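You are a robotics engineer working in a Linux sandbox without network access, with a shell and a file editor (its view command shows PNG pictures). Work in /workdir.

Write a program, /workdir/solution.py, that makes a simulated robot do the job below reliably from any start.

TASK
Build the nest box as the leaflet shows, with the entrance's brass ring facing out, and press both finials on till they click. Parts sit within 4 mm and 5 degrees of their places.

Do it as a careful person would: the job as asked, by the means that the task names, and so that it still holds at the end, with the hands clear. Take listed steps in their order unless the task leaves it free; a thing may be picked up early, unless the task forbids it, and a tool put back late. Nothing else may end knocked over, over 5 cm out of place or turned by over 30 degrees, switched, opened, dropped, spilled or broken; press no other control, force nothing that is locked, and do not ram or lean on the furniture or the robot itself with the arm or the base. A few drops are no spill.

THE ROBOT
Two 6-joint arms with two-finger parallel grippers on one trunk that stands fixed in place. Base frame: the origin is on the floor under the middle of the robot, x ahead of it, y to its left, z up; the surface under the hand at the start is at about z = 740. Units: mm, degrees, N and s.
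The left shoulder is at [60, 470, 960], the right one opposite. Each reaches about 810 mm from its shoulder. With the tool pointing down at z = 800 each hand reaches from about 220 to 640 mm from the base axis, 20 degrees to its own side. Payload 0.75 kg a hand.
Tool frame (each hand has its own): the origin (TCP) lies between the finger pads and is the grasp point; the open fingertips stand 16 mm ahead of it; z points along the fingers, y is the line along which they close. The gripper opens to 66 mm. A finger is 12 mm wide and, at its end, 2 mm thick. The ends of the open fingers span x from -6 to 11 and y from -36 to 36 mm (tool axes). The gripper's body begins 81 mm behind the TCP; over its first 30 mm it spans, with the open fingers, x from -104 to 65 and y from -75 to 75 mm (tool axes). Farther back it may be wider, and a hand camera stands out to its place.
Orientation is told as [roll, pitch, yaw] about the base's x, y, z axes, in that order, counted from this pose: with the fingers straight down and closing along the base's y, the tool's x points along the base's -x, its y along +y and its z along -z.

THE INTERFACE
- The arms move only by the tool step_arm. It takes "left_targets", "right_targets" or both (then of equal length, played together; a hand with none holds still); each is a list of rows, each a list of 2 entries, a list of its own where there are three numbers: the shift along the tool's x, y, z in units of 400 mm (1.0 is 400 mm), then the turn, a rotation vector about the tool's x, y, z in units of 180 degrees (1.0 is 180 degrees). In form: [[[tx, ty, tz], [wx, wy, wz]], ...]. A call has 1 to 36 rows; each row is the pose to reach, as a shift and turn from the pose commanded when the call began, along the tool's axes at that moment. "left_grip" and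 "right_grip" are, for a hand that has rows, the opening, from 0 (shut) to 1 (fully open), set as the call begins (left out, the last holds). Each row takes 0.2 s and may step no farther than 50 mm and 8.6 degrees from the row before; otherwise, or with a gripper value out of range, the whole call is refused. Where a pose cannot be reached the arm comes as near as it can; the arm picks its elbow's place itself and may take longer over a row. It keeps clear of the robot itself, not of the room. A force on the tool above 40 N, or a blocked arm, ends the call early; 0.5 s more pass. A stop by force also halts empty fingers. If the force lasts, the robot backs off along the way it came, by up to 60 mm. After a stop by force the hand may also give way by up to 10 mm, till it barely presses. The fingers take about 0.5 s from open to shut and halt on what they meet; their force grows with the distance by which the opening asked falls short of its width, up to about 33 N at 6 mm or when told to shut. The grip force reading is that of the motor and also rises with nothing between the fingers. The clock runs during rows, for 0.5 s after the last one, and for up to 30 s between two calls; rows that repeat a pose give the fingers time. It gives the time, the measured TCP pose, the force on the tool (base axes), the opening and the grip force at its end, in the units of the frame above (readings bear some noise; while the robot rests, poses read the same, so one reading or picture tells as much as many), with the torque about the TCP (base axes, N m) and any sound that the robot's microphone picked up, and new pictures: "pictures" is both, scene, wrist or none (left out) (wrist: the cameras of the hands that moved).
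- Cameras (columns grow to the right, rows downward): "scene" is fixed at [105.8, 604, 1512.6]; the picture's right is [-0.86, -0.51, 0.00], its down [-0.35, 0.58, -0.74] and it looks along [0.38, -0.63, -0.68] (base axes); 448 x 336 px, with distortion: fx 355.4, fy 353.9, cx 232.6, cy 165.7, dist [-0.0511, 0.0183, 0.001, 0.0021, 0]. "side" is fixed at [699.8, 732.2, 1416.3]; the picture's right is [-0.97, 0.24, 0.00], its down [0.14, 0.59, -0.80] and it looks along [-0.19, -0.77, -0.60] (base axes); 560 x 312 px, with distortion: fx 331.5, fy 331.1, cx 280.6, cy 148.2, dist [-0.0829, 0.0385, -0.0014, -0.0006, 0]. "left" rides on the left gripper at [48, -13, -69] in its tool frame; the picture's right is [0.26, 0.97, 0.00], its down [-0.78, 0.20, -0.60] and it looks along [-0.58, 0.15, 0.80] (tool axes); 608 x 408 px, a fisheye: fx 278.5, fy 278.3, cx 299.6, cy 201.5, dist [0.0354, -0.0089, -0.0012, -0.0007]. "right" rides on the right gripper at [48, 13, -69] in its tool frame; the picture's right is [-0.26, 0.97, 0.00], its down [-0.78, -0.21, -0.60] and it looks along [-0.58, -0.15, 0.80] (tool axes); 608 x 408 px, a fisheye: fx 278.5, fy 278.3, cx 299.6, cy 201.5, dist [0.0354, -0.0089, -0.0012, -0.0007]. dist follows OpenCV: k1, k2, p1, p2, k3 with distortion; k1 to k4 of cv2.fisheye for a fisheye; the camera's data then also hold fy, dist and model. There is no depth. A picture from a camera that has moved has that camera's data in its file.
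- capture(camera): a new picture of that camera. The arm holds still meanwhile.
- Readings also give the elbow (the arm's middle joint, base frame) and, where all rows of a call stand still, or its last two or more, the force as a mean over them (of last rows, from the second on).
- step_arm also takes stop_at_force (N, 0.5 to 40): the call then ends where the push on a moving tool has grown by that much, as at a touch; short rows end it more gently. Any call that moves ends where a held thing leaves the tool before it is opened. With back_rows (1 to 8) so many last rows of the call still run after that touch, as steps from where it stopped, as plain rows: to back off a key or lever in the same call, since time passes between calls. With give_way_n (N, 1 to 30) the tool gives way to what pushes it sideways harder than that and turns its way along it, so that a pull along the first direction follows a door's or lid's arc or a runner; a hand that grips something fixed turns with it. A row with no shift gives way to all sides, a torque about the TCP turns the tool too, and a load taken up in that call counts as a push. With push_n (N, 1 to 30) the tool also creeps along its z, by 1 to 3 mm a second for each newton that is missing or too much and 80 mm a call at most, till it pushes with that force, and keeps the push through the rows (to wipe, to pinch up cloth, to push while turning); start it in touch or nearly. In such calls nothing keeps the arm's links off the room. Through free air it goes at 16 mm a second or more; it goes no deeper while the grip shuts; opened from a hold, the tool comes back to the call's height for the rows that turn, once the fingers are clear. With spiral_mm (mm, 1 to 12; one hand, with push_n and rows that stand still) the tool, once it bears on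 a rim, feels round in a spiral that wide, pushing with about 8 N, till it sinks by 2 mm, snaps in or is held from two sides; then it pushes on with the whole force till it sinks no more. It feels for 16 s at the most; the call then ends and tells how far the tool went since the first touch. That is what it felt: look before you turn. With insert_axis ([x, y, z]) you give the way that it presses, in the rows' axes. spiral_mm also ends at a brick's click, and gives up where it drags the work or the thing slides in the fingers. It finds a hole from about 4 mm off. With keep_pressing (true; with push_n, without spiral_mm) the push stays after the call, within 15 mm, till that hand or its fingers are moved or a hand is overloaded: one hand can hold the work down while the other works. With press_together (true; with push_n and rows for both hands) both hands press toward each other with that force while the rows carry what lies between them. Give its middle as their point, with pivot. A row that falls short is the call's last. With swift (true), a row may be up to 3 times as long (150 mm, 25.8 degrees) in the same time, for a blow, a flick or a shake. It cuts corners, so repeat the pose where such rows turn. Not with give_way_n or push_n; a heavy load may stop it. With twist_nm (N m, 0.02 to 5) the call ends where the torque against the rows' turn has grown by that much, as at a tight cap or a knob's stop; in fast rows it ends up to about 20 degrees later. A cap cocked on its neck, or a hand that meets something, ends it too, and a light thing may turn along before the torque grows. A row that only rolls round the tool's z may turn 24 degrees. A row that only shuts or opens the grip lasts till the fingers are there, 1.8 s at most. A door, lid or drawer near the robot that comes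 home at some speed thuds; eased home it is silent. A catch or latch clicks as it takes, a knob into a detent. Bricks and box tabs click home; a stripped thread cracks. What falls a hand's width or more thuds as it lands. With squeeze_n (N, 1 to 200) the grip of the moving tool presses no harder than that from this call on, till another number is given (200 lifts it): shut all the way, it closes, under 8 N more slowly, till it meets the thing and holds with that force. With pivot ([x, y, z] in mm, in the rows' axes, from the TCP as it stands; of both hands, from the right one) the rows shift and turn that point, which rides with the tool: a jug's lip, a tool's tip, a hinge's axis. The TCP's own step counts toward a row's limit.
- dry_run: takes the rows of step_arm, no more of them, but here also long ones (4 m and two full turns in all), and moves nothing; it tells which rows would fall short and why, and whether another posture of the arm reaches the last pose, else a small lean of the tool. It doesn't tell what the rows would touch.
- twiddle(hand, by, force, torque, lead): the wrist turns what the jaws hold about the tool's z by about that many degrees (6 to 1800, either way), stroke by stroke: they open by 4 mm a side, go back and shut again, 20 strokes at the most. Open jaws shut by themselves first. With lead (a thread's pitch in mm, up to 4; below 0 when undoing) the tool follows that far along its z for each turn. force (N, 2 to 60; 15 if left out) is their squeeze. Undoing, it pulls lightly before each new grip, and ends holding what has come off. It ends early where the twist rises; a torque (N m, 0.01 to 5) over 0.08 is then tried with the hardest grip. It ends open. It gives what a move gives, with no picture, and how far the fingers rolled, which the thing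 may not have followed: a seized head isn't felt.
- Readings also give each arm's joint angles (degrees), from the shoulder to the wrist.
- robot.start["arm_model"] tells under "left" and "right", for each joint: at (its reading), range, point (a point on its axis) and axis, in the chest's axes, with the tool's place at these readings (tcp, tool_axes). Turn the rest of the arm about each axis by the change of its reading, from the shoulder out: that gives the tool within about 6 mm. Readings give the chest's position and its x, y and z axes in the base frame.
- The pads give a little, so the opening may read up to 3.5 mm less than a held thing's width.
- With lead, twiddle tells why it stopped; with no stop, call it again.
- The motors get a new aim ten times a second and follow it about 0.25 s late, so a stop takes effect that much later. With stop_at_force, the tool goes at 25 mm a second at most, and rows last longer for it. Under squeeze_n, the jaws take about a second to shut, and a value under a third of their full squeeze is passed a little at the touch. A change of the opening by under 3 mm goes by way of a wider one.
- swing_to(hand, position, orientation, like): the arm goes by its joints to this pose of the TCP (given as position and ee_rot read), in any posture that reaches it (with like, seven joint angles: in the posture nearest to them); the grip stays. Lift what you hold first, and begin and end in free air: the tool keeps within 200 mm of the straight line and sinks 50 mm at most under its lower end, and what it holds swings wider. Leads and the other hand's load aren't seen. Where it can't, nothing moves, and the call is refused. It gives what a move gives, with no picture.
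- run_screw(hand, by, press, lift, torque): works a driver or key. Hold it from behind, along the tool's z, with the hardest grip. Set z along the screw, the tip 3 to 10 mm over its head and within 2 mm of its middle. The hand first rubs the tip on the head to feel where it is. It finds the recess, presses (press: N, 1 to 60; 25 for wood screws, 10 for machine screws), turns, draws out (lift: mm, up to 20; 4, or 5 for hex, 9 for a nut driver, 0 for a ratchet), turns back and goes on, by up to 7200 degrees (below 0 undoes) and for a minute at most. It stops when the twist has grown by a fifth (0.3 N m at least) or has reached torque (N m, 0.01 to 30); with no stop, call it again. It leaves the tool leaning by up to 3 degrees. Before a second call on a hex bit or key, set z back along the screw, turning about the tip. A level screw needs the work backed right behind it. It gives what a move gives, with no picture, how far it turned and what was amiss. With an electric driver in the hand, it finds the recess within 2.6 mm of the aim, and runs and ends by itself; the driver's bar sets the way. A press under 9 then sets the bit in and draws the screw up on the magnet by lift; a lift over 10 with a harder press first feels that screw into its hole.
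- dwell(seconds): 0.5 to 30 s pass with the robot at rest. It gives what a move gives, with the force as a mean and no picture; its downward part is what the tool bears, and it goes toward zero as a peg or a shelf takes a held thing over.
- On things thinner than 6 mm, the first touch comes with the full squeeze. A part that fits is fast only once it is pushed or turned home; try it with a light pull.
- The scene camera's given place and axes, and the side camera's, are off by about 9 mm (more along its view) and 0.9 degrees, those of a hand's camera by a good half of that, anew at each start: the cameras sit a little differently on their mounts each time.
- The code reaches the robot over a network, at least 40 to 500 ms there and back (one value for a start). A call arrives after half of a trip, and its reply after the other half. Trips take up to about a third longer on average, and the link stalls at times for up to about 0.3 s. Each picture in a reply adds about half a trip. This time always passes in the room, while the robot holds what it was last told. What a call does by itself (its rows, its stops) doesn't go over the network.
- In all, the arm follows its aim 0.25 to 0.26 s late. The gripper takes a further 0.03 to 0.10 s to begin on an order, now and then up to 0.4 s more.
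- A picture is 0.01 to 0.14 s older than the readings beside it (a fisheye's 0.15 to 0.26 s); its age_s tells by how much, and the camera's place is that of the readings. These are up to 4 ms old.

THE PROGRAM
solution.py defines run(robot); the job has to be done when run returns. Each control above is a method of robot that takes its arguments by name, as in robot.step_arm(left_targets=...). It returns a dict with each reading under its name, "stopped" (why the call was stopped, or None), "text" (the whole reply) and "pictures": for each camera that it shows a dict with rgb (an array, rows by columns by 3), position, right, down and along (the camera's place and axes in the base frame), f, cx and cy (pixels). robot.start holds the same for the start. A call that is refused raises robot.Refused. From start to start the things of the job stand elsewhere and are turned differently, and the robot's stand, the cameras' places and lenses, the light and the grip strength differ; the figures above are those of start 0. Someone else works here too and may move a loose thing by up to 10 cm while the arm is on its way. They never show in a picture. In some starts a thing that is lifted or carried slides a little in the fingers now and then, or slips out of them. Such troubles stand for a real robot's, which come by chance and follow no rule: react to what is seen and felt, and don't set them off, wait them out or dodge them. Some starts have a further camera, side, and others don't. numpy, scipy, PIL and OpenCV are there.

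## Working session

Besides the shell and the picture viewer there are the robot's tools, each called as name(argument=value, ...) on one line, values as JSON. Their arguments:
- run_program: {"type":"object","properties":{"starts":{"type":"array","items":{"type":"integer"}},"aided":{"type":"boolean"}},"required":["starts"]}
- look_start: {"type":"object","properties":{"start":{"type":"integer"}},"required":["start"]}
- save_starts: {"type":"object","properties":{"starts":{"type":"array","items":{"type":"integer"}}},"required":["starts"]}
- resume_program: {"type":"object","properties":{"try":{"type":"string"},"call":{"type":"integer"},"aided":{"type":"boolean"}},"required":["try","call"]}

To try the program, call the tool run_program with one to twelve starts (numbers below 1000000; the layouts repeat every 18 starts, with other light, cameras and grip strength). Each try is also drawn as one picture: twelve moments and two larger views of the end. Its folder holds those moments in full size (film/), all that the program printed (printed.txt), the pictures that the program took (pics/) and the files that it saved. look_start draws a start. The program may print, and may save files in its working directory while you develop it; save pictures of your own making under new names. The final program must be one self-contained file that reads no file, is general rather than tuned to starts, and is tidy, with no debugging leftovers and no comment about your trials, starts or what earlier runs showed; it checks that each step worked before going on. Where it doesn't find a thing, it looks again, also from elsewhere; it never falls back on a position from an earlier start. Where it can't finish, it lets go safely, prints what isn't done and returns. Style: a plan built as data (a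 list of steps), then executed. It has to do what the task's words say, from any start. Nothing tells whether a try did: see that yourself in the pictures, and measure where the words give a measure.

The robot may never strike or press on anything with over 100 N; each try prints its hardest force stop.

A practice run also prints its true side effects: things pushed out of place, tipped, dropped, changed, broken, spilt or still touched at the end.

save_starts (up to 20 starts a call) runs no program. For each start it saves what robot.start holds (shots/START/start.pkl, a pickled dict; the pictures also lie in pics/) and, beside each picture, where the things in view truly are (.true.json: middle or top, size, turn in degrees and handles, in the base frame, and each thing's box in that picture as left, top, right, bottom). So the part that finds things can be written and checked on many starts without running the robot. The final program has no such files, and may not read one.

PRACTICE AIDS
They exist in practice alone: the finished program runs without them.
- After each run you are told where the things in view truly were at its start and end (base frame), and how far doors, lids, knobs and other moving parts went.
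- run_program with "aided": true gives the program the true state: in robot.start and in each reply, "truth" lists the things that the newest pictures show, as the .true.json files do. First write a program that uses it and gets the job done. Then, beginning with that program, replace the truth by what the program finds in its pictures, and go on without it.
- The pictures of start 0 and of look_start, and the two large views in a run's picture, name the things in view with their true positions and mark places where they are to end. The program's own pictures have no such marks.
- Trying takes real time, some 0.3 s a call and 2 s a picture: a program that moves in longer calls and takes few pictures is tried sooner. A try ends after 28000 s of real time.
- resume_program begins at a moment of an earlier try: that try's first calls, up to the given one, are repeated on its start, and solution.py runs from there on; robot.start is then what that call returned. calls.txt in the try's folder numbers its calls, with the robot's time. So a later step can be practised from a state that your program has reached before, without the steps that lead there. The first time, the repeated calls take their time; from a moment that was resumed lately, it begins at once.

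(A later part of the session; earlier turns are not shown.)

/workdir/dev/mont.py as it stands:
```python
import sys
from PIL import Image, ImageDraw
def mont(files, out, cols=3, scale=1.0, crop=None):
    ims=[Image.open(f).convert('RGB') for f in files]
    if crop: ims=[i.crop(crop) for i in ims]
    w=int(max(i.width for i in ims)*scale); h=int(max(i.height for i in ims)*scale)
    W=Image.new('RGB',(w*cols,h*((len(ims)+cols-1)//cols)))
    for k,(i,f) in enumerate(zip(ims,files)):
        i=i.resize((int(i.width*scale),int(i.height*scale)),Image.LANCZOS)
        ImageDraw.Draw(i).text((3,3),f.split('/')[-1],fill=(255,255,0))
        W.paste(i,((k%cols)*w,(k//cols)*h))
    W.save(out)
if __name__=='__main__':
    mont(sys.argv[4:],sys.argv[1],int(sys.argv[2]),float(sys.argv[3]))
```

```bash
cd /workdir/runs; grep -v "stops so far" 011_start15/printed.txt | sed -n '/FIT wall/,/DONE/p' | head -32 | cut -c1-150; for s in 0 6 15 17; do grep -c hover 011_start$s/printed.txt; grep -E "DONE|MOVED|floor" 011_start$s/printed.txt | grep -v poor | cut -c1-100; done; cd 011_start15; ls o02[3-6]*.jpg | tr '\n' ' '; python ../../dev/mont.py /workdir/v/m.png 2 0.85 o0228.jpg o0250.jpg o0254.jpg o0255.jpg
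```

```text
167 FIT wall 1.1 left [460.4 455.1 817.1] z [-0.4  0.  -0.9] [  6.    0.  125.1]
172 at grip 0.38 0.42
173 width 7.1 26.6
175 lifted 7.1 0.99 [ 0.7 -0.  -2.3  0.6  0.7  0.1]
177 carried 0.94 [ 1.2 -0.  -1.9  0.3  0.1  0.2]
179 observed 0.98 [ 1.1 -0.1 -2.2  0.3 -0.   0.3] [ 0.1 -0.4 -0.1 -0.2  0.  -0.2]
181   hover 1.0 -4.72
182   hover 0.96 -4.8
183   hover 1.68 -2.54
184   hover 1.24 -2.76
185   hover 1.13 -2.41
186   hover 0.48 -2.88
187    seen 0.38 -2.75
188   in 137.0 140.7 [ -1.3   0.1 140.7  -0.3   0.2  -0.2] [-5.1  5.6  2.2]
189   in 131.0 140.2 [ -5.7  -0.7 140.4  -0.3   1.   -0. ] [ 12.1 -10.   16.6]
   poor 192 post:29/215
192   seated 0.84 [ -5.8   0.8 140.1   0.3   0.7   0.1] [ 1.1 -0.1 -1.6 -0.3 -0.6 -0. ]
196   hover 0.29 -4.8
197    seen 1.32 -5.53
198   hover 0.73 -3.99
199    seen 0.92 -3.96
200   hover 2.82 -4.16
201   hover 1.3 -4.45
202   hover 0.29 -3.32
203    seen 0.35 -3.36
204   in 137.0 135.9 [ -0.4   0.1 135.9   0.    0.2  -0. ] [ 3.3 -1.1  6.4]
205   in 131.0 129.6 [ -0.3   0.4 129.6   0.    0.2   0. ] [ 1.7 -0.1  6. ]
206   in 101.0 100.1 [ -0.2   1.  100.1   0.    0.2   0.1] [ 2.9 -1.8  5.2]
207   in 71.0 70.4 [-0.4  0.5 70.5 -0.1  0.2 -0. ] [ 2.  -1.8  6.6]
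208   in 41.0 40.8 [-0.5  0.2 40.8 -0.1  0.2 -0.1] [ 2.3 -2.2  6. ]
209   in 11.0 11.6 [-0.4 -0.  11.6 -0.1  0.1 -0. ] [ 1.6 -1.9  6.4]
210   in -1.0 -0.2 [-0.3 -0.6 -0.2 -0.1  0.1  0. ] [ 3.4 -0.7  8. ]
38
28 MOVED 0.82 [-0.4  0.6 -0.1  0.2  0.6  0.7]
38 floor 0.97 [396.6  29.9 740.   -0.   -0.   -1. ] [390.  30. 740.   0.   0.   0.]
82 DONE 0.81 [-0.6 -0.3  1.  -0.2  0.3  0.5]
116 DONE 0.9 [-0.5  0.7 -1.1 -0.3  0.   0.3]
142 DONE 0.81 [-0.1 -0.6  0.8 -0.4 -0.2  0.2]
168 DONE 0.94 [-0.4  0.  -0.2 -0.4  0.1  0.1]
39
27 MOVED 0.89 [ 3.5  0.  -1.4 -0.5  0.3 -0.3]
42 MOVED 0.76 [ 0.5  0.5 -0.7  0.   0.3 -0.3]
53 floor 0.99 [364.7  34.2 740.    0.   -0.   -0.5] [360.  30. 740.   0.   0.   0.]
78 DONE 0.83 [ 0.   0.2  0.6  0.1  0.2 -0. ]
124 DONE 0.97 [-0.5 -0.3 -0.7 -0.   0.2 -0.4]
152 DONE 0.91 [ 0.   0.2 -0.8  0.3  0.2  0.1]
178 DONE 0.81 [ 0.2 -0.2  0.3 -0.1 -0.2  0. ]
41
25 MOVED 0.88 [-0.5 -0.1 -0.9 -0.  -0.3  0.5]
39 MOVED 0.85 [-0.7 -2.2 -2.1 -0.2 -0.8 -0.5]
50 floor 0.99 [361.9  42.4 740.   -0.   -0.    0.7] [360.  40. 740.   0.   0.   0.]
75 DONE 0.83 [ 0.1  0.4  0.4  0.  -0.1  0.3]
108 DONE 0.95 [-0.1  0.1 -0.5 -0.1  0.   0.2]
135 DONE 0.91 [ 0.5 -0.1  0.2 -0.1 -0.1  0.2]
167 DONE 0.85 [ 0.2 -0.1  0.5  0.1 -0.1  0.7]
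217 DONE 0.89 [-1.7 -0.6 -0.5 -0.1  0.5  0.1]
34
26 MOVED 0.97 [ 0.8 -1.  -0.4  0.1  0.8 -0.3]
38 floor 0.99 [396.8  27.7 740.   -0.   -0.   -1.2] [390.  30. 740.   0.   0.   0.]
71 DONE 0.81 [-0.6  0.1  0.6 -0.2  0.3  0.4]
99 DONE 0.95 [-0.2  0.1 -0.1 -0.   0.1 -0. ]
125 DONE 0.91 [-0.1  0.   0.9 -0.2 -0.3  0.2]
154 DONE 0.94 [-0.2 -0.1  0.5 -0.1 -0.2 -0.2]
221 DONE 0.95 [-0.6  0.4  0.4  0.2 -0.1  0. ]
o0231.jpg o0240.jpg o0244.jpg o0245.jpg o0247.jpg o0250.jpg o0254.jpg o0255.jpg o0257.jpg o0265.jpg o0269.jpg 
```

View /workdir/v/m.png

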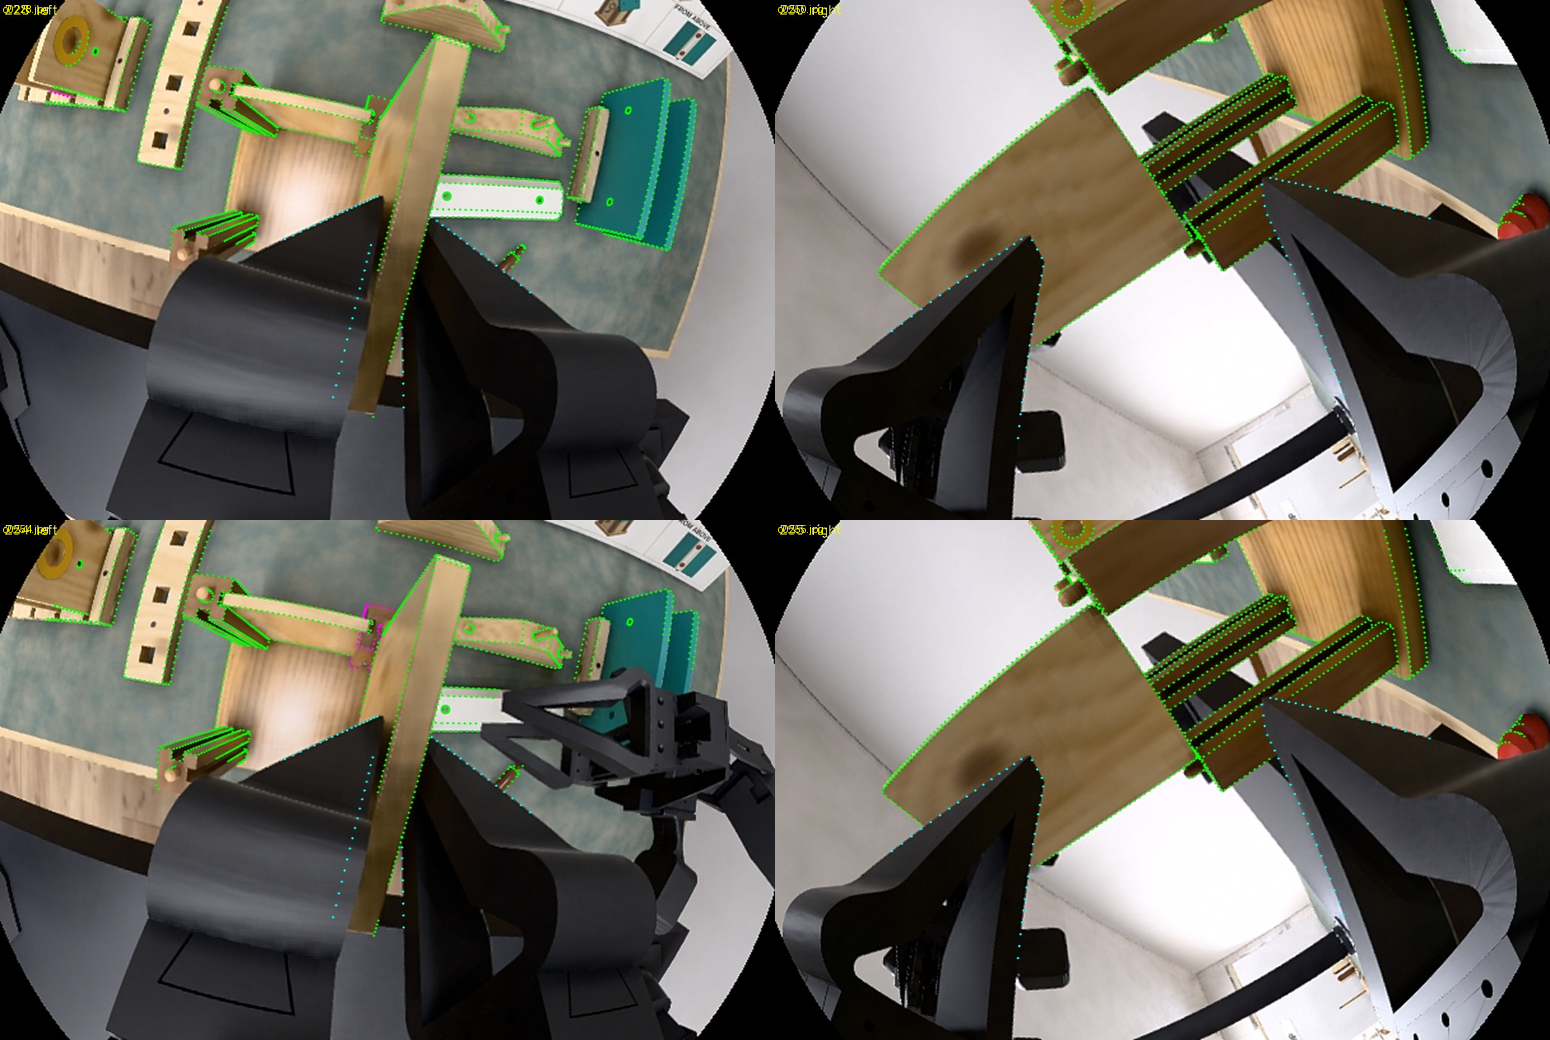

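```bash
cd /workdir; ls; ls src dev runs; wc -l src/*.py dev/*.py
```

```text
__pycache__
dev
layouts.txt
pics
runs
shots
solution.py
src
start0
v
dev:
a1.py
a2.py
a3.py
a4.py
a5.py
aid.py
allfake.sh
b3.pkl
b3b.pkl
base.py
bundle.py
cams3.pkl
dbg.py
e1.py
e2.py
e3.py
e4.py
e5.py
e6.py
e7.py
expl.py
f1.py
f2.py
f3.py
fake.py
fing.pkl
fit0.py
kin0.py
lib.py
mk.sh
mont.py
off.py
pshapes.py
shape.py
t1.py
t2.py
t3.py
t4.py
t5.py
t6.py
tri.py
truths.pkl

runs:
002_start2
003_start1
004_start1
004_start3
005_start1
006_start15
007_start15
008_start0
008_start1
008_start2
008_start3
008_start4
008_start5
009_start15
010_start15
011_start0
011_start15
011_start17
011_start6

src:
a_head.py
b_shape.py
c_kin.py
d_world.py
f_paths.py
g_drive.py
h_grips.py
i_skills.py
   107 src/a_head.py
   209 src/b_shape.py
   131 src/c_kin.py
   325 src/d_world.py
   115 src/f_paths.py
   119 src/g_drive.py
   237 src/h_grips.py
   215 src/i_skills.py
    16 dev/a1.py
     4 dev/a2.py
    18 dev/a3.py
    24 dev/a4.py
    35 dev/a5.py
    27 dev/aid.py
    55 dev/base.py
    53 dev/bundle.py
    59 dev/dbg.py
    45 dev/e1.py
    32 dev/e2.py
    46 dev/e3.py
     5 dev/e4.py
    14 dev/e5.py
    21 dev/e6.py
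    14 dev/e7.py
    40 dev/expl.py
     6 dev/f1.py
    21 dev/f2.py
    69 dev/f3.py
    29 dev/fake.py
    82 dev/fit0.py
    25 dev/kin0.py
    30 dev/lib.py
    14 dev/mont.py
    53 dev/off.py
    45 dev/pshapes.py
   116 dev/shape.py
    12 dev/t1.py
     8 dev/t2.py
    17 dev/t3.py
    19 dev/t4.py
    25 dev/t5.py
    18 dev/t6.py
    21 dev/tri.py
  2576 total
```

```bash
cd /workdir; cat src/a_head.py src/b_shape.py src/c_kin.py
```

```text
"""Builds the nest box. Lengths are in mm, angles in degrees, poses are 4 x 4 matrices."""
import collections
import itertools
import math

import cv2
import numpy as np
from scipy.spatial import ConvexHull, cKDTree

TABLE, OPEN = 740.0, 66.0
DOWN = np.diag([-1.0, 1.0, -1.0])
UP = np.array([0.0, 0.0, 1.0])


class Trouble(Exception):
    """A step did not work out."""


# ---------------------------------------------------------------- geometry

def norm(v):
    return np.linalg.norm(v, axis=-1)


def unit(v):
    v = np.asarray(v, float)
    return v / (norm(v)[..., None] + 1e-12)


def turn(vector):
    return cv2.Rodrigues(np.radians(np.asarray(vector, float)))[0]


def turn_of(R):
    return np.degrees(cv2.Rodrigues(np.ascontiguousarray(R[:3, :3]))[0].ravel())


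def rx(angle):
    c, s = math.cos(math.radians(angle)), math.sin(math.radians(angle))
    return np.array([[1, 0, 0], [0, c, -s], [0, s, c]])


def ry(angle):
    c, s = math.cos(math.radians(angle)), math.sin(math.radians(angle))
    return np.array([[c, 0, s], [0, 1, 0], [-s, 0, c]])


def rz(angle):
    c, s = math.cos(math.radians(angle)), math.sin(math.radians(angle))
    return np.array([[c, -s, 0], [s, c, 0], [0, 0, 1]])


def pose(place=(0, 0, 0), R=None):
    T = np.eye(4)
    T[:3, 3] = place
    if R is not None:
        T[:3, :3] = R
    return T


def inv(T):
    return pose(-T[:3, :3].T @ T[:3, 3], T[:3, :3].T)


def apply(T, points):
    return np.asarray(points, float) @ T[:3, :3].T + T[:3, 3]


def shifted(T, by):
    return pose(by) @ T


def nudge(twist):
    return pose(twist[:3], turn(twist[3:]))


def twist_of(T):
    return np.concatenate([T[:3, 3], turn_of(T)])


def adjoint(T):
    """Takes a small twist from the frame T to the frame that T is given in."""
    A = np.zeros((6, 6))
    A[:3, :3] = A[3:, 3:] = T[:3, :3]
    A[:3, 3:] = np.radians(np.cross(T[:3, 3], T[:3, :3].T).T)
    return A


def blend(A, B, part):
    return pose(A[:3, 3] + part * (B[:3, 3] - A[:3, 3]), A[:3, :3] @ turn(part * turn_of(inv(A) @ B)))


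def yaw_of(T):
    return math.degrees(math.atan2(T[1, 0], T[0, 0]))


def tilt_of(T):
    return math.degrees(math.acos(min(1.0, T[2, 2])))


def circle(centre, axis, radius, count):
    axis = unit(axis)
    u = unit(np.cross(axis, [1, 0, 0] if abs(axis[0]) < 0.9 else [0, 1, 0]))
    angle = np.arange(count)[:, None] * 2 * math.pi / count
    return np.asarray(centre, float) + radius * (np.cos(angle) * u + np.sin(angle) * np.cross(axis, u))


# ---------------------------------------------------------------- shapes

class Shape:
    """Convex solids, which hide and collide, with the sharp edges and turned profiles that a camera sees."""

    def __init__(self):
        self.hulls, self.lines, self.turned = [], [], []

    def solid(self, corners):
        self.hulls.append(np.asarray(corners, float))
        return self

    def path(self, points, closed=True):
        points = np.asarray(points, float)
        self.lines += list(zip(points, np.roll(points, -1, 0)))[:None if closed else -1]
        return self

    def prism(self, outline, low, high, axes=(0, 1, 2), solid=True, edges=True, upright=None):
        ends = np.zeros((2, len(outline), 3))
        ends[:, :, list(axes[:2])] = outline
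        ends[:, :, axes[2]] = [[low], [high]]
        if solid:
            self.solid(np.vstack(ends))
        if edges:
            self.path(ends[0]).path(ends[1])
            self.lines += [(ends[0, i], ends[1, i]) for i in upright or range(len(outline))]
        return self

    def box(self, low, high, **how):
        outline = [(low[0], low[1]), (high[0], low[1]), (high[0], high[1]), (low[0], high[1])]
        return self.prism(outline, low[2], high[2], **how)

    def ring(self, centre, axis, radius, count=12):
        return self.path(circle(centre, axis, radius / math.cos(math.pi / count / 1.2), count))

    def lathe(self, origin, axis, profile, rims=()):
        origin, axis = np.asarray(origin, float), unit(axis)
        for (r0, h0), (r1, h1) in zip(profile, profile[1:]):
            if h1 != h0:
                self.turned.append((origin + axis * h0, origin + axis * h1, r0, r1))
                self.solid(np.vstack([circle(origin + axis * h, axis, r, 8) for r, h in ((r0, h0), (r1, h1))]))
        for i in rims:
            self.ring(origin + axis * profile[i][1], axis, profile[i][0])
        return self

    def finish(self, spacing=9.0):
        planes, skin = [], []
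        for corners in self.hulls:
            hull = ConvexHull(corners)
            planes.append(hull.equations[np.unique(hull.equations.round(4), axis=0, return_index=True)[1]])
            for i, j in zip(*np.nonzero(hull.neighbors > np.arange(len(hull.neighbors))[:, None])):
                if hull.equations[i, :3] @ hull.equations[hull.neighbors[i, j], :3] < 0.99:
                    a, b = corners[np.delete(hull.simplices[i], j)]
                    skin.append(np.linspace(a, b, 2 + int(norm(b - a) / spacing)))
        skin = np.vstack(skin)
        self.skin = skin[np.unique((skin / 3).round(), axis=0, return_index=True)[1]]
        self.planes = np.vstack(planes)
        self.first = np.cumsum([0] + [len(p) for p in planes])[:-1]
        self.corners = np.vstack(self.hulls)
        self.low, self.high = self.corners.min(0), self.corners.max(0)
        self.middle, self.radius = (self.low + self.high) / 2, norm(self.high - self.low) / 2
        self.lines = np.array(self.lines).reshape(-1, 2, 3)
        return self

    def edges(self, eye):
        """The sharp edges, and the outlines of the turned pieces as seen from eye."""
        lines = [self.lines]
        for a, b, r0, r1 in self.turned:
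            axis = unit(b - a)
            up = (eye - a) @ axis
            out = eye - a - up * axis
            cos = (r0 + (r1 - r0) / norm(b - a) * up) / (norm(out) + 1e-9)
            for sign in (-1, 1):
                n = unit(out) * cos + sign * np.cross(axis, unit(out)) * math.sqrt(max(0.0, 1 - cos * cos))
                lines.append([[a + r0 * n, b + r1 * n]] if abs(cos) < 0.98 else [[a, a]])
        return np.vstack(lines)

    def outline(self, eye, step):
        """Points on the edges, step radians apart, with their tangents and the number of their edge."""
        lines = self.edges(eye)
        span = lines[:, 1] - lines[:, 0]
        length = norm(span)
        count = np.maximum(1, np.round(length / (step * norm(lines.mean(1) - eye)))).astype(int) * (length > 0.1)
        edge = np.repeat(np.arange(len(lines)), count)
        part = (np.arange(len(edge)) - (np.cumsum(count) - count)[edge] + 0.5) / count[edge]
        return lines[edge, 0] + span[edge] * part[:, None], unit(span[edge]), edge

    def hides(self, eye, points, margin=-0.25):
        """Which of the points lie behind this shape."""
        ray = points - eye
        ray[np.abs(ray) < 1e-9] = 1e-9
        a, b = (self.low - 1 - abs(margin) - eye) / ray, (self.high + 1 + abs(margin) - eye) / ray
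        near = np.minimum(a, b).max(1).clip(0) < np.maximum(a, b).min(1).clip(None, 1)
        if near.any():
            rate = ray[near] @ self.planes[:, :3].T
            rate[np.abs(rate) < 1e-9] = 1e-9
            t = (margin - self.planes[:, :3] @ eye - self.planes[:, 3]) / rate
            enter = np.maximum.reduceat(np.where(rate < 0, t, 0.0), self.first, axis=1)
            leave = np.minimum.reduceat(np.where(rate > 0, t, 1.0), self.first, axis=1)
            near[near] = (enter.clip(0) < leave.clip(None, 1)).any(1)
        return near

    def gap(self, points, within=30.0):
        """About how far the nearest of the points lies outside this shape, up to within."""
        points = points[((points > self.low - within) & (points < self.high + within)).all(1)]
        if not len(points):
            return within
        heights = points @ self.planes[:, :3].T + self.planes[:, 3]
        return min(within, np.maximum.reduceat(heights, self.first, axis=1).min())


def cut_corners(half_x, low, high, cut):
    return [(cut - half_x, low), (half_x - cut, low), (half_x, low + cut), (half_x, high - cut),
            (half_x - cut, high), (cut - half_x, high), (-half_x, high - cut), (-half_x, low + cut)]


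PITCH = 56.0
CORNERS = [(PITCH, PITCH), (-PITCH, PITCH), (-PITCH, -PITCH), (PITCH, -PITCH)]


def floor_shape():
    shape = Shape().prism(cut_corners(80, -80, 80, 4), 0, 18)
    for x, y in CORNERS:
        shape.path([(x + u, y + v, 18) for u, v in ((8, 8), (8, -8), (-8, -8), (-8, 8))])
    return shape


def post_shape():
    """The origin is at the shoulder; the grooves face +x and +y."""
    w, d = 4.3, 8.0
    outline = [(-14, -14), (14, -14), (14, -w), (d, -w), (d, w), (14, w),
               (14, 14), (w, 14), (w, d), (-w, d), (-w, 14), (-14, 14)]
    shape = Shape().prism(outline, 0, 140, solid=False, upright=[0, 1, 2, 5, 6, 7, 10, 11])
    for high in ((d, d), (14, -w), (-w, 14)):
        shape.box((-14, -14, 0), (*high, 140), edges=False)
    shape.box((w, w, 0), (14, 14, 140), edges=False).box((-7.7, -7.7, -16), (7.7, 7.7, 0), edges=False)
    for x, y in itertools.product((-7.7, 7.7), repeat=2):
        shape.path([(x, y, 0), (x, y, -14)], False)
    return shape.lathe((0, 0, 140), UP, [(3.9, 0), (3.9, 9.5), (2.2, 12)], rims=[0])


def wall_shape(entrance):
    """The brass ring is on the -y face."""
    shape = Shape().prism(cut_corners(47.5, 0, 139, 1.5), -4, 4, axes=(0, 2, 1), upright=[1, 2, 3, 4, 5, 6, 7, 0])
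    if entrance:
        shape.ring((0, -4.3, 102), (0, 1, 0), 25.3, 24)
        for y in (-4, 4):
            shape.ring((0, y, 102), (0, 1, 0), 13.5, 16).ring((0, y, 60), (0, 1, 0), 3.9)
    return shape


def gable_shape():
    shape = Shape().prism([(-70, 0), (70, 0), (70, 16), (15, 71), (-15, 71), (-70, 16)], -12, 12, axes=(0, 2, 1))
    shape.lathe((0, 0, 71), UP, [(3.85, 0), (3.85, 29), (2.6, 32)], rims=[0])
    for side in (1, -1):
        shape.lathe((side * 53.9, 0, 32.1), (side, 0, 1), [(3.8, 0), (3.8, 12), (2, 15)], rims=[0])
    return shape


ROOF_HOLE = 55.0


def roof_shape():
    shape = Shape().box((-88, -5, 0), (88, 5, 110))
    for x, y in itertools.product((-PITCH, PITCH), (-5, 5)):
        shape.ring((x, y, ROOF_HOLE), (0, 1, 0), 4)
    return shape


def ridge_shape():
    outline = [(-13.5, 0), (13.5, 0), (23, 9.2), (23, 12.8), (14, 22), (-14, 22), (-23, 12.8), (-23, 9.2)]
    shape = Shape().prism(outline, -88, 88, axes=(1, 2, 0))
    return shape.ring((-PITCH, 0, 22), UP, 3.9).ring((PITCH, 0, 22), UP, 3.9)


def finger_shape(side):
    """A finger whose tip lies at y = 0."""
    def mirrored(points):
        return np.array(points, float) * [1, side, 1]
    tip = [(8, 0.2, 15.5), (-2, 0.2, 15.5), (8, 1.9, 15.5), (-2, 1.9, 15.5)]
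    shape = Shape().solid(mirrored(tip + [(-27.1, 7.1, -55), (19.2, 6, -40), (19.2, 25.8, -40), (-24, 20, -55),
                                          (15, 7, -55), (15, 27, -55)]))
    shape.solid(mirrored(np.vstack([circle((19.9, y, -49.4), (0, 1, 0), 8, 8) for y in (6, 27)])))
    shape.solid(mirrored(list(itertools.product((-20, 22), (8, 30), (-82, -55)))))
    return shape.path(mirrored([(-19.6, 5.0, -34), tip[1], tip[0]]), False).path(
        mirrored([tip[2], (16.7, 20.4, -27.5)]), False)


def palm_shape():
    shape = Shape().box((-32, -62, -135), (32, 62, -81), edges=False)
    shape.box((-104, -30, -140), (-30, 30, -81), edges=False).box((30, -32, -105), (65, 32, -72), edges=False)
    return shape.box((-35, -35, -235), (35, 35, -135), edges=False)


SHAPES = {name: shape.finish() for name, shape in {
    'floor': floor_shape(), 'post': post_shape(), 'wall': wall_shape(False), 'entrance': wall_shape(True),
    'gable': gable_shape(), 'roof': roof_shape(), 'ridge': ridge_shape(),
    'finial': Shape().lathe((0, 0, 0), UP, [(10.6, 0), (10.6, 11.5), (6, 13.7), (11.7, 20.7), (9.9, 27.9), (0.5, 33)],
                            rims=[0, 1, 3, 4]),
    'perch': Shape().lathe((0, 0, 0), (-1, 0, 0), [(2.4, -16), (3.6, -14), (3.6, 0), (6.6, 0), (6.6, 30), (4.5, 34)],
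                           rims=[0, 3, 5]),
    'post rack': Shape().box((-125, -25, 0), (125, 25, 20)),
    'wall rack': Shape().box((-55, -96, 0), (55, 96, 28)),
    'roof rack': Shape().box((-60, -47, 0), (60, 47, 28)),
    'finger+': finger_shape(1), 'finger-': finger_shape(-1), 'palm': palm_shape(),
    'link': Shape().box((-28, -28, -20), (28, 28, 310), edges=False),
}.items()}


# ---------------------------------------------------------------- the arms' geometry

UPPER, BEND, FORE, HAND = math.hypot(300, 60), math.degrees(math.atan2(60, 300)), 300.0, 199.8
LOWEST = np.array([-170.0, -95.0, 26.0, -165.0, 16.0, -168.0])
HIGHEST = np.array([170.0, 67.0, 170.0, 165.0, 121.0, 168.0])
LEVER = np.array([9.0, 9.0, 7.0, 3.0, 3.5, 1.5])
ARM_DOUBT = np.array([3, 3, 2, 0.3, 0.3, 0.3] + [1.5, 1.2, 1.2, 2, 2, 2] + [0.25] * 3 + [4, 4, 4, 0.3, 0.3, 0.3]
                     + [0.45, 0.45, 0.45, 0.1, 0.1, 0.1])
BASE, ZERO, SAG, MOUNT, WOBBLE = slice(0, 6), slice(6, 12), slice(12, 15), slice(15, 21), slice(21, 27)


class Arm:
    """Joint angles are those of the motors; error holds what parts the true hand and its camera from them."""

    def __init__(self, name, start, first):
        self.name, self.side = name, -1.0 if name == 'left' else 1.0
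        self.shoulder = np.array([60.0, -470.0 * self.side, 960.0])
        self.slot = slice(first, first + len(ARM_DOUBT))
        self.error = np.zeros(len(ARM_DOUBT))
        self.lens = inv(self.read_pose(start)) @ camera_pose(start['pictures'][name])
        self.read(start)
        self.held = None

    def read_pose(self, reply):
        roll, pitch, yaw = reply[self.name + '_ee_rot']
        return pose(reply[self.name + '_position'], rz(yaw) @ ry(pitch) @ rx(roll) @ DOWN)

    def read(self, reply):
        read = np.array(reply[self.name + '_joint angles'])[[0, 1, 3, 4, 5, 6]]
        q = self.solve_plain(self.read_pose(reply))
        self.q = q if (np.abs(q - read) < 1.5).all() else read
        self.width = reply[self.name + '_gripper_width']
        self.force = np.array(reply.get(self.name + '_mean force', reply[self.name + '_force']))

    def chain(self, q):
        """The joints' places and axes, and the tool's pose, for a flawless arm."""
        A = rz(self.side * q[0])
        elbow = self.shoulder + A @ ry(q[1] + BEND)[:, 2] * UPPER
        B = A @ ry(q[1] + q[2])
        wrist = elbow + B[:, 2] * FORE
        C = B @ rz(self.side * q[3]) @ ry(q[4])
        places = np.array([self.shoulder, self.shoulder, elbow, wrist, wrist, wrist])
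        axes = np.array([self.side * UP, A[:, 1], A[:, 1], self.side * B[:, 2], C[:, 1], self.side * C[:, 2]])
        return places, axes, pose(wrist + C[:, 2] * HAND, C @ rz(self.side * q[5]))

    def solve_plain(self, T):
        """The joint angles of a flawless arm for one pose or many; not a number where out of reach."""
        w = T[..., :3, 3] - HAND * T[..., :3, 2] - self.shoulder
        d = norm(w)
        d = np.where((d > 50) & (d < UPPER + FORE - 0.5), d, np.nan)
        heading, lean = np.arctan2(w[..., 1], w[..., 0]), np.arccos(w[..., 2] / d)
        upper = lean - np.arccos((UPPER ** 2 + d * d - FORE ** 2) / (2 * UPPER * d)) - math.radians(BEND)
        fore = lean + np.arccos((FORE ** 2 + d * d - UPPER ** 2) / (2 * FORE * d))
        c, s, cf, sf = (f(angle)[..., None] for angle in (heading, fore) for f in (np.cos, np.sin))
        out, y = c * T[..., 0, :3] + s * T[..., 1, :3], c * T[..., 1, :3] - s * T[..., 0, :3]
        x, z = cf * out - sf * T[..., 2, :3], sf * out + cf * T[..., 2, :3]
        q = [self.side * heading, upper, fore - upper, self.side * np.arctan2(y[..., 2], x[..., 2]),
             np.arccos(z[..., 2].clip(-1, 1)), self.side * np.arctan2(z[..., 1], -z[..., 0])]
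        return np.degrees(np.stack(q, -1))

    @staticmethod
    def loads(q):
        """How much the arm's weight bends each of three joints."""
        q = np.radians(q)
        upper, fore = np.sin(q[..., 1] + math.radians(BEND)), np.sin(q[..., 1] + q[..., 2])
        hand = np.sin(q[..., 1] + q[..., 2] + q[..., 4])
        L = np.zeros(q.shape + (3,))
        L[..., 1, 0], L[..., 2, 1], L[..., 4, 2] = 0.8 * upper + 0.5 * fore + 0.1 * hand, fore + 0.2 * hand, hand
        return L

    def offsets(self, q):
        return self.error[ZERO] + self.loads(q) @ self.error[SAG]

    def stand(self):
        return pose(self.shoulder) @ nudge(self.error[BASE]) @ pose(-self.shoulder)

    def tool(self, q=None):
        q = self.q if q is None else q
        return self.stand() @ self.chain(q + self.offsets(q))[2] @ nudge(self.error[WOBBLE])

    def mount(self):
        return self.lens @ nudge(self.error[MOUNT])

    def camera(self, q=None):
        return self.tool(q) @ self.mount()

    def solve_all(self, T):
        """The motor angles that truly bring the tool to each pose."""
        q = self.solve_plain(inv(self.stand()) @ T @ inv(nudge(self.error[WOBBLE])))
        return q - self.offsets(q)

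    def solve(self, T, spare=0.0):
        q = self.solve_all(T)
        return q if ((q >= LOWEST + spare) & (q <= HIGHEST - spare)).all() else None

    def strain(self, T):
        """For each pose, a price that rises near the joints' limits and is endless past them."""
        q = self.solve_all(T)
        room = np.minimum(q - LOWEST, HIGHEST - q)
        price = ((1 - room / [20, 10, 35, 25, 25, 25]).clip(0) ** 2).sum(-1) * 10 + np.abs(q[..., 3]) / 90
        return np.where((room > 2).all(-1), price, np.inf)

    def rates(self, q, about):
        """How a degree of each joint shifts the point about and turns the tool, in the base's axes."""
        places, axes, _ = self.chain(q + self.offsets(q))
        return np.vstack([np.radians(np.cross(axes, about - places)).T, axes.T])

    def sway(self, size):
        """How the tool's twist in the base frame follows from the state."""
        J = np.zeros((6, size))
        own = J[:, self.slot]
        own[:, BASE], own[:, ZERO] = adjoint(pose(self.shoulder)), self.rates(self.q, np.zeros(3))
        own[:, SAG], own[:, WOBBLE] = own[:, ZERO] @ self.loads(self.q), adjoint(self.tool())
        return J

    def hand(self, T, width):
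        return [(SHAPES['finger+'], T @ pose((0, width / 2, 0))), (SHAPES['finger-'], T @ pose((0, -width / 2, 0))),
                (SHAPES['palm'], T)]

    def links(self, q):
        places, axes, _ = self.chain(q + self.offsets(q))
        along = unit(np.diff(places[1:4], axis=0))
        return [(SHAPES['link'], pose(p, np.array([np.cross(axes[1], z), axes[1], z]).T))
                for p, z in zip(places[1:3], along)]


def aim(place, heading, tilt=0.0, roll=0.0):
    """A tool pose whose fingers lean from straight down toward heading; roll 180 puts the camera on top."""
    return pose(place, rz(heading) @ ry(-tilt) @ DOWN @ rz(roll))
```

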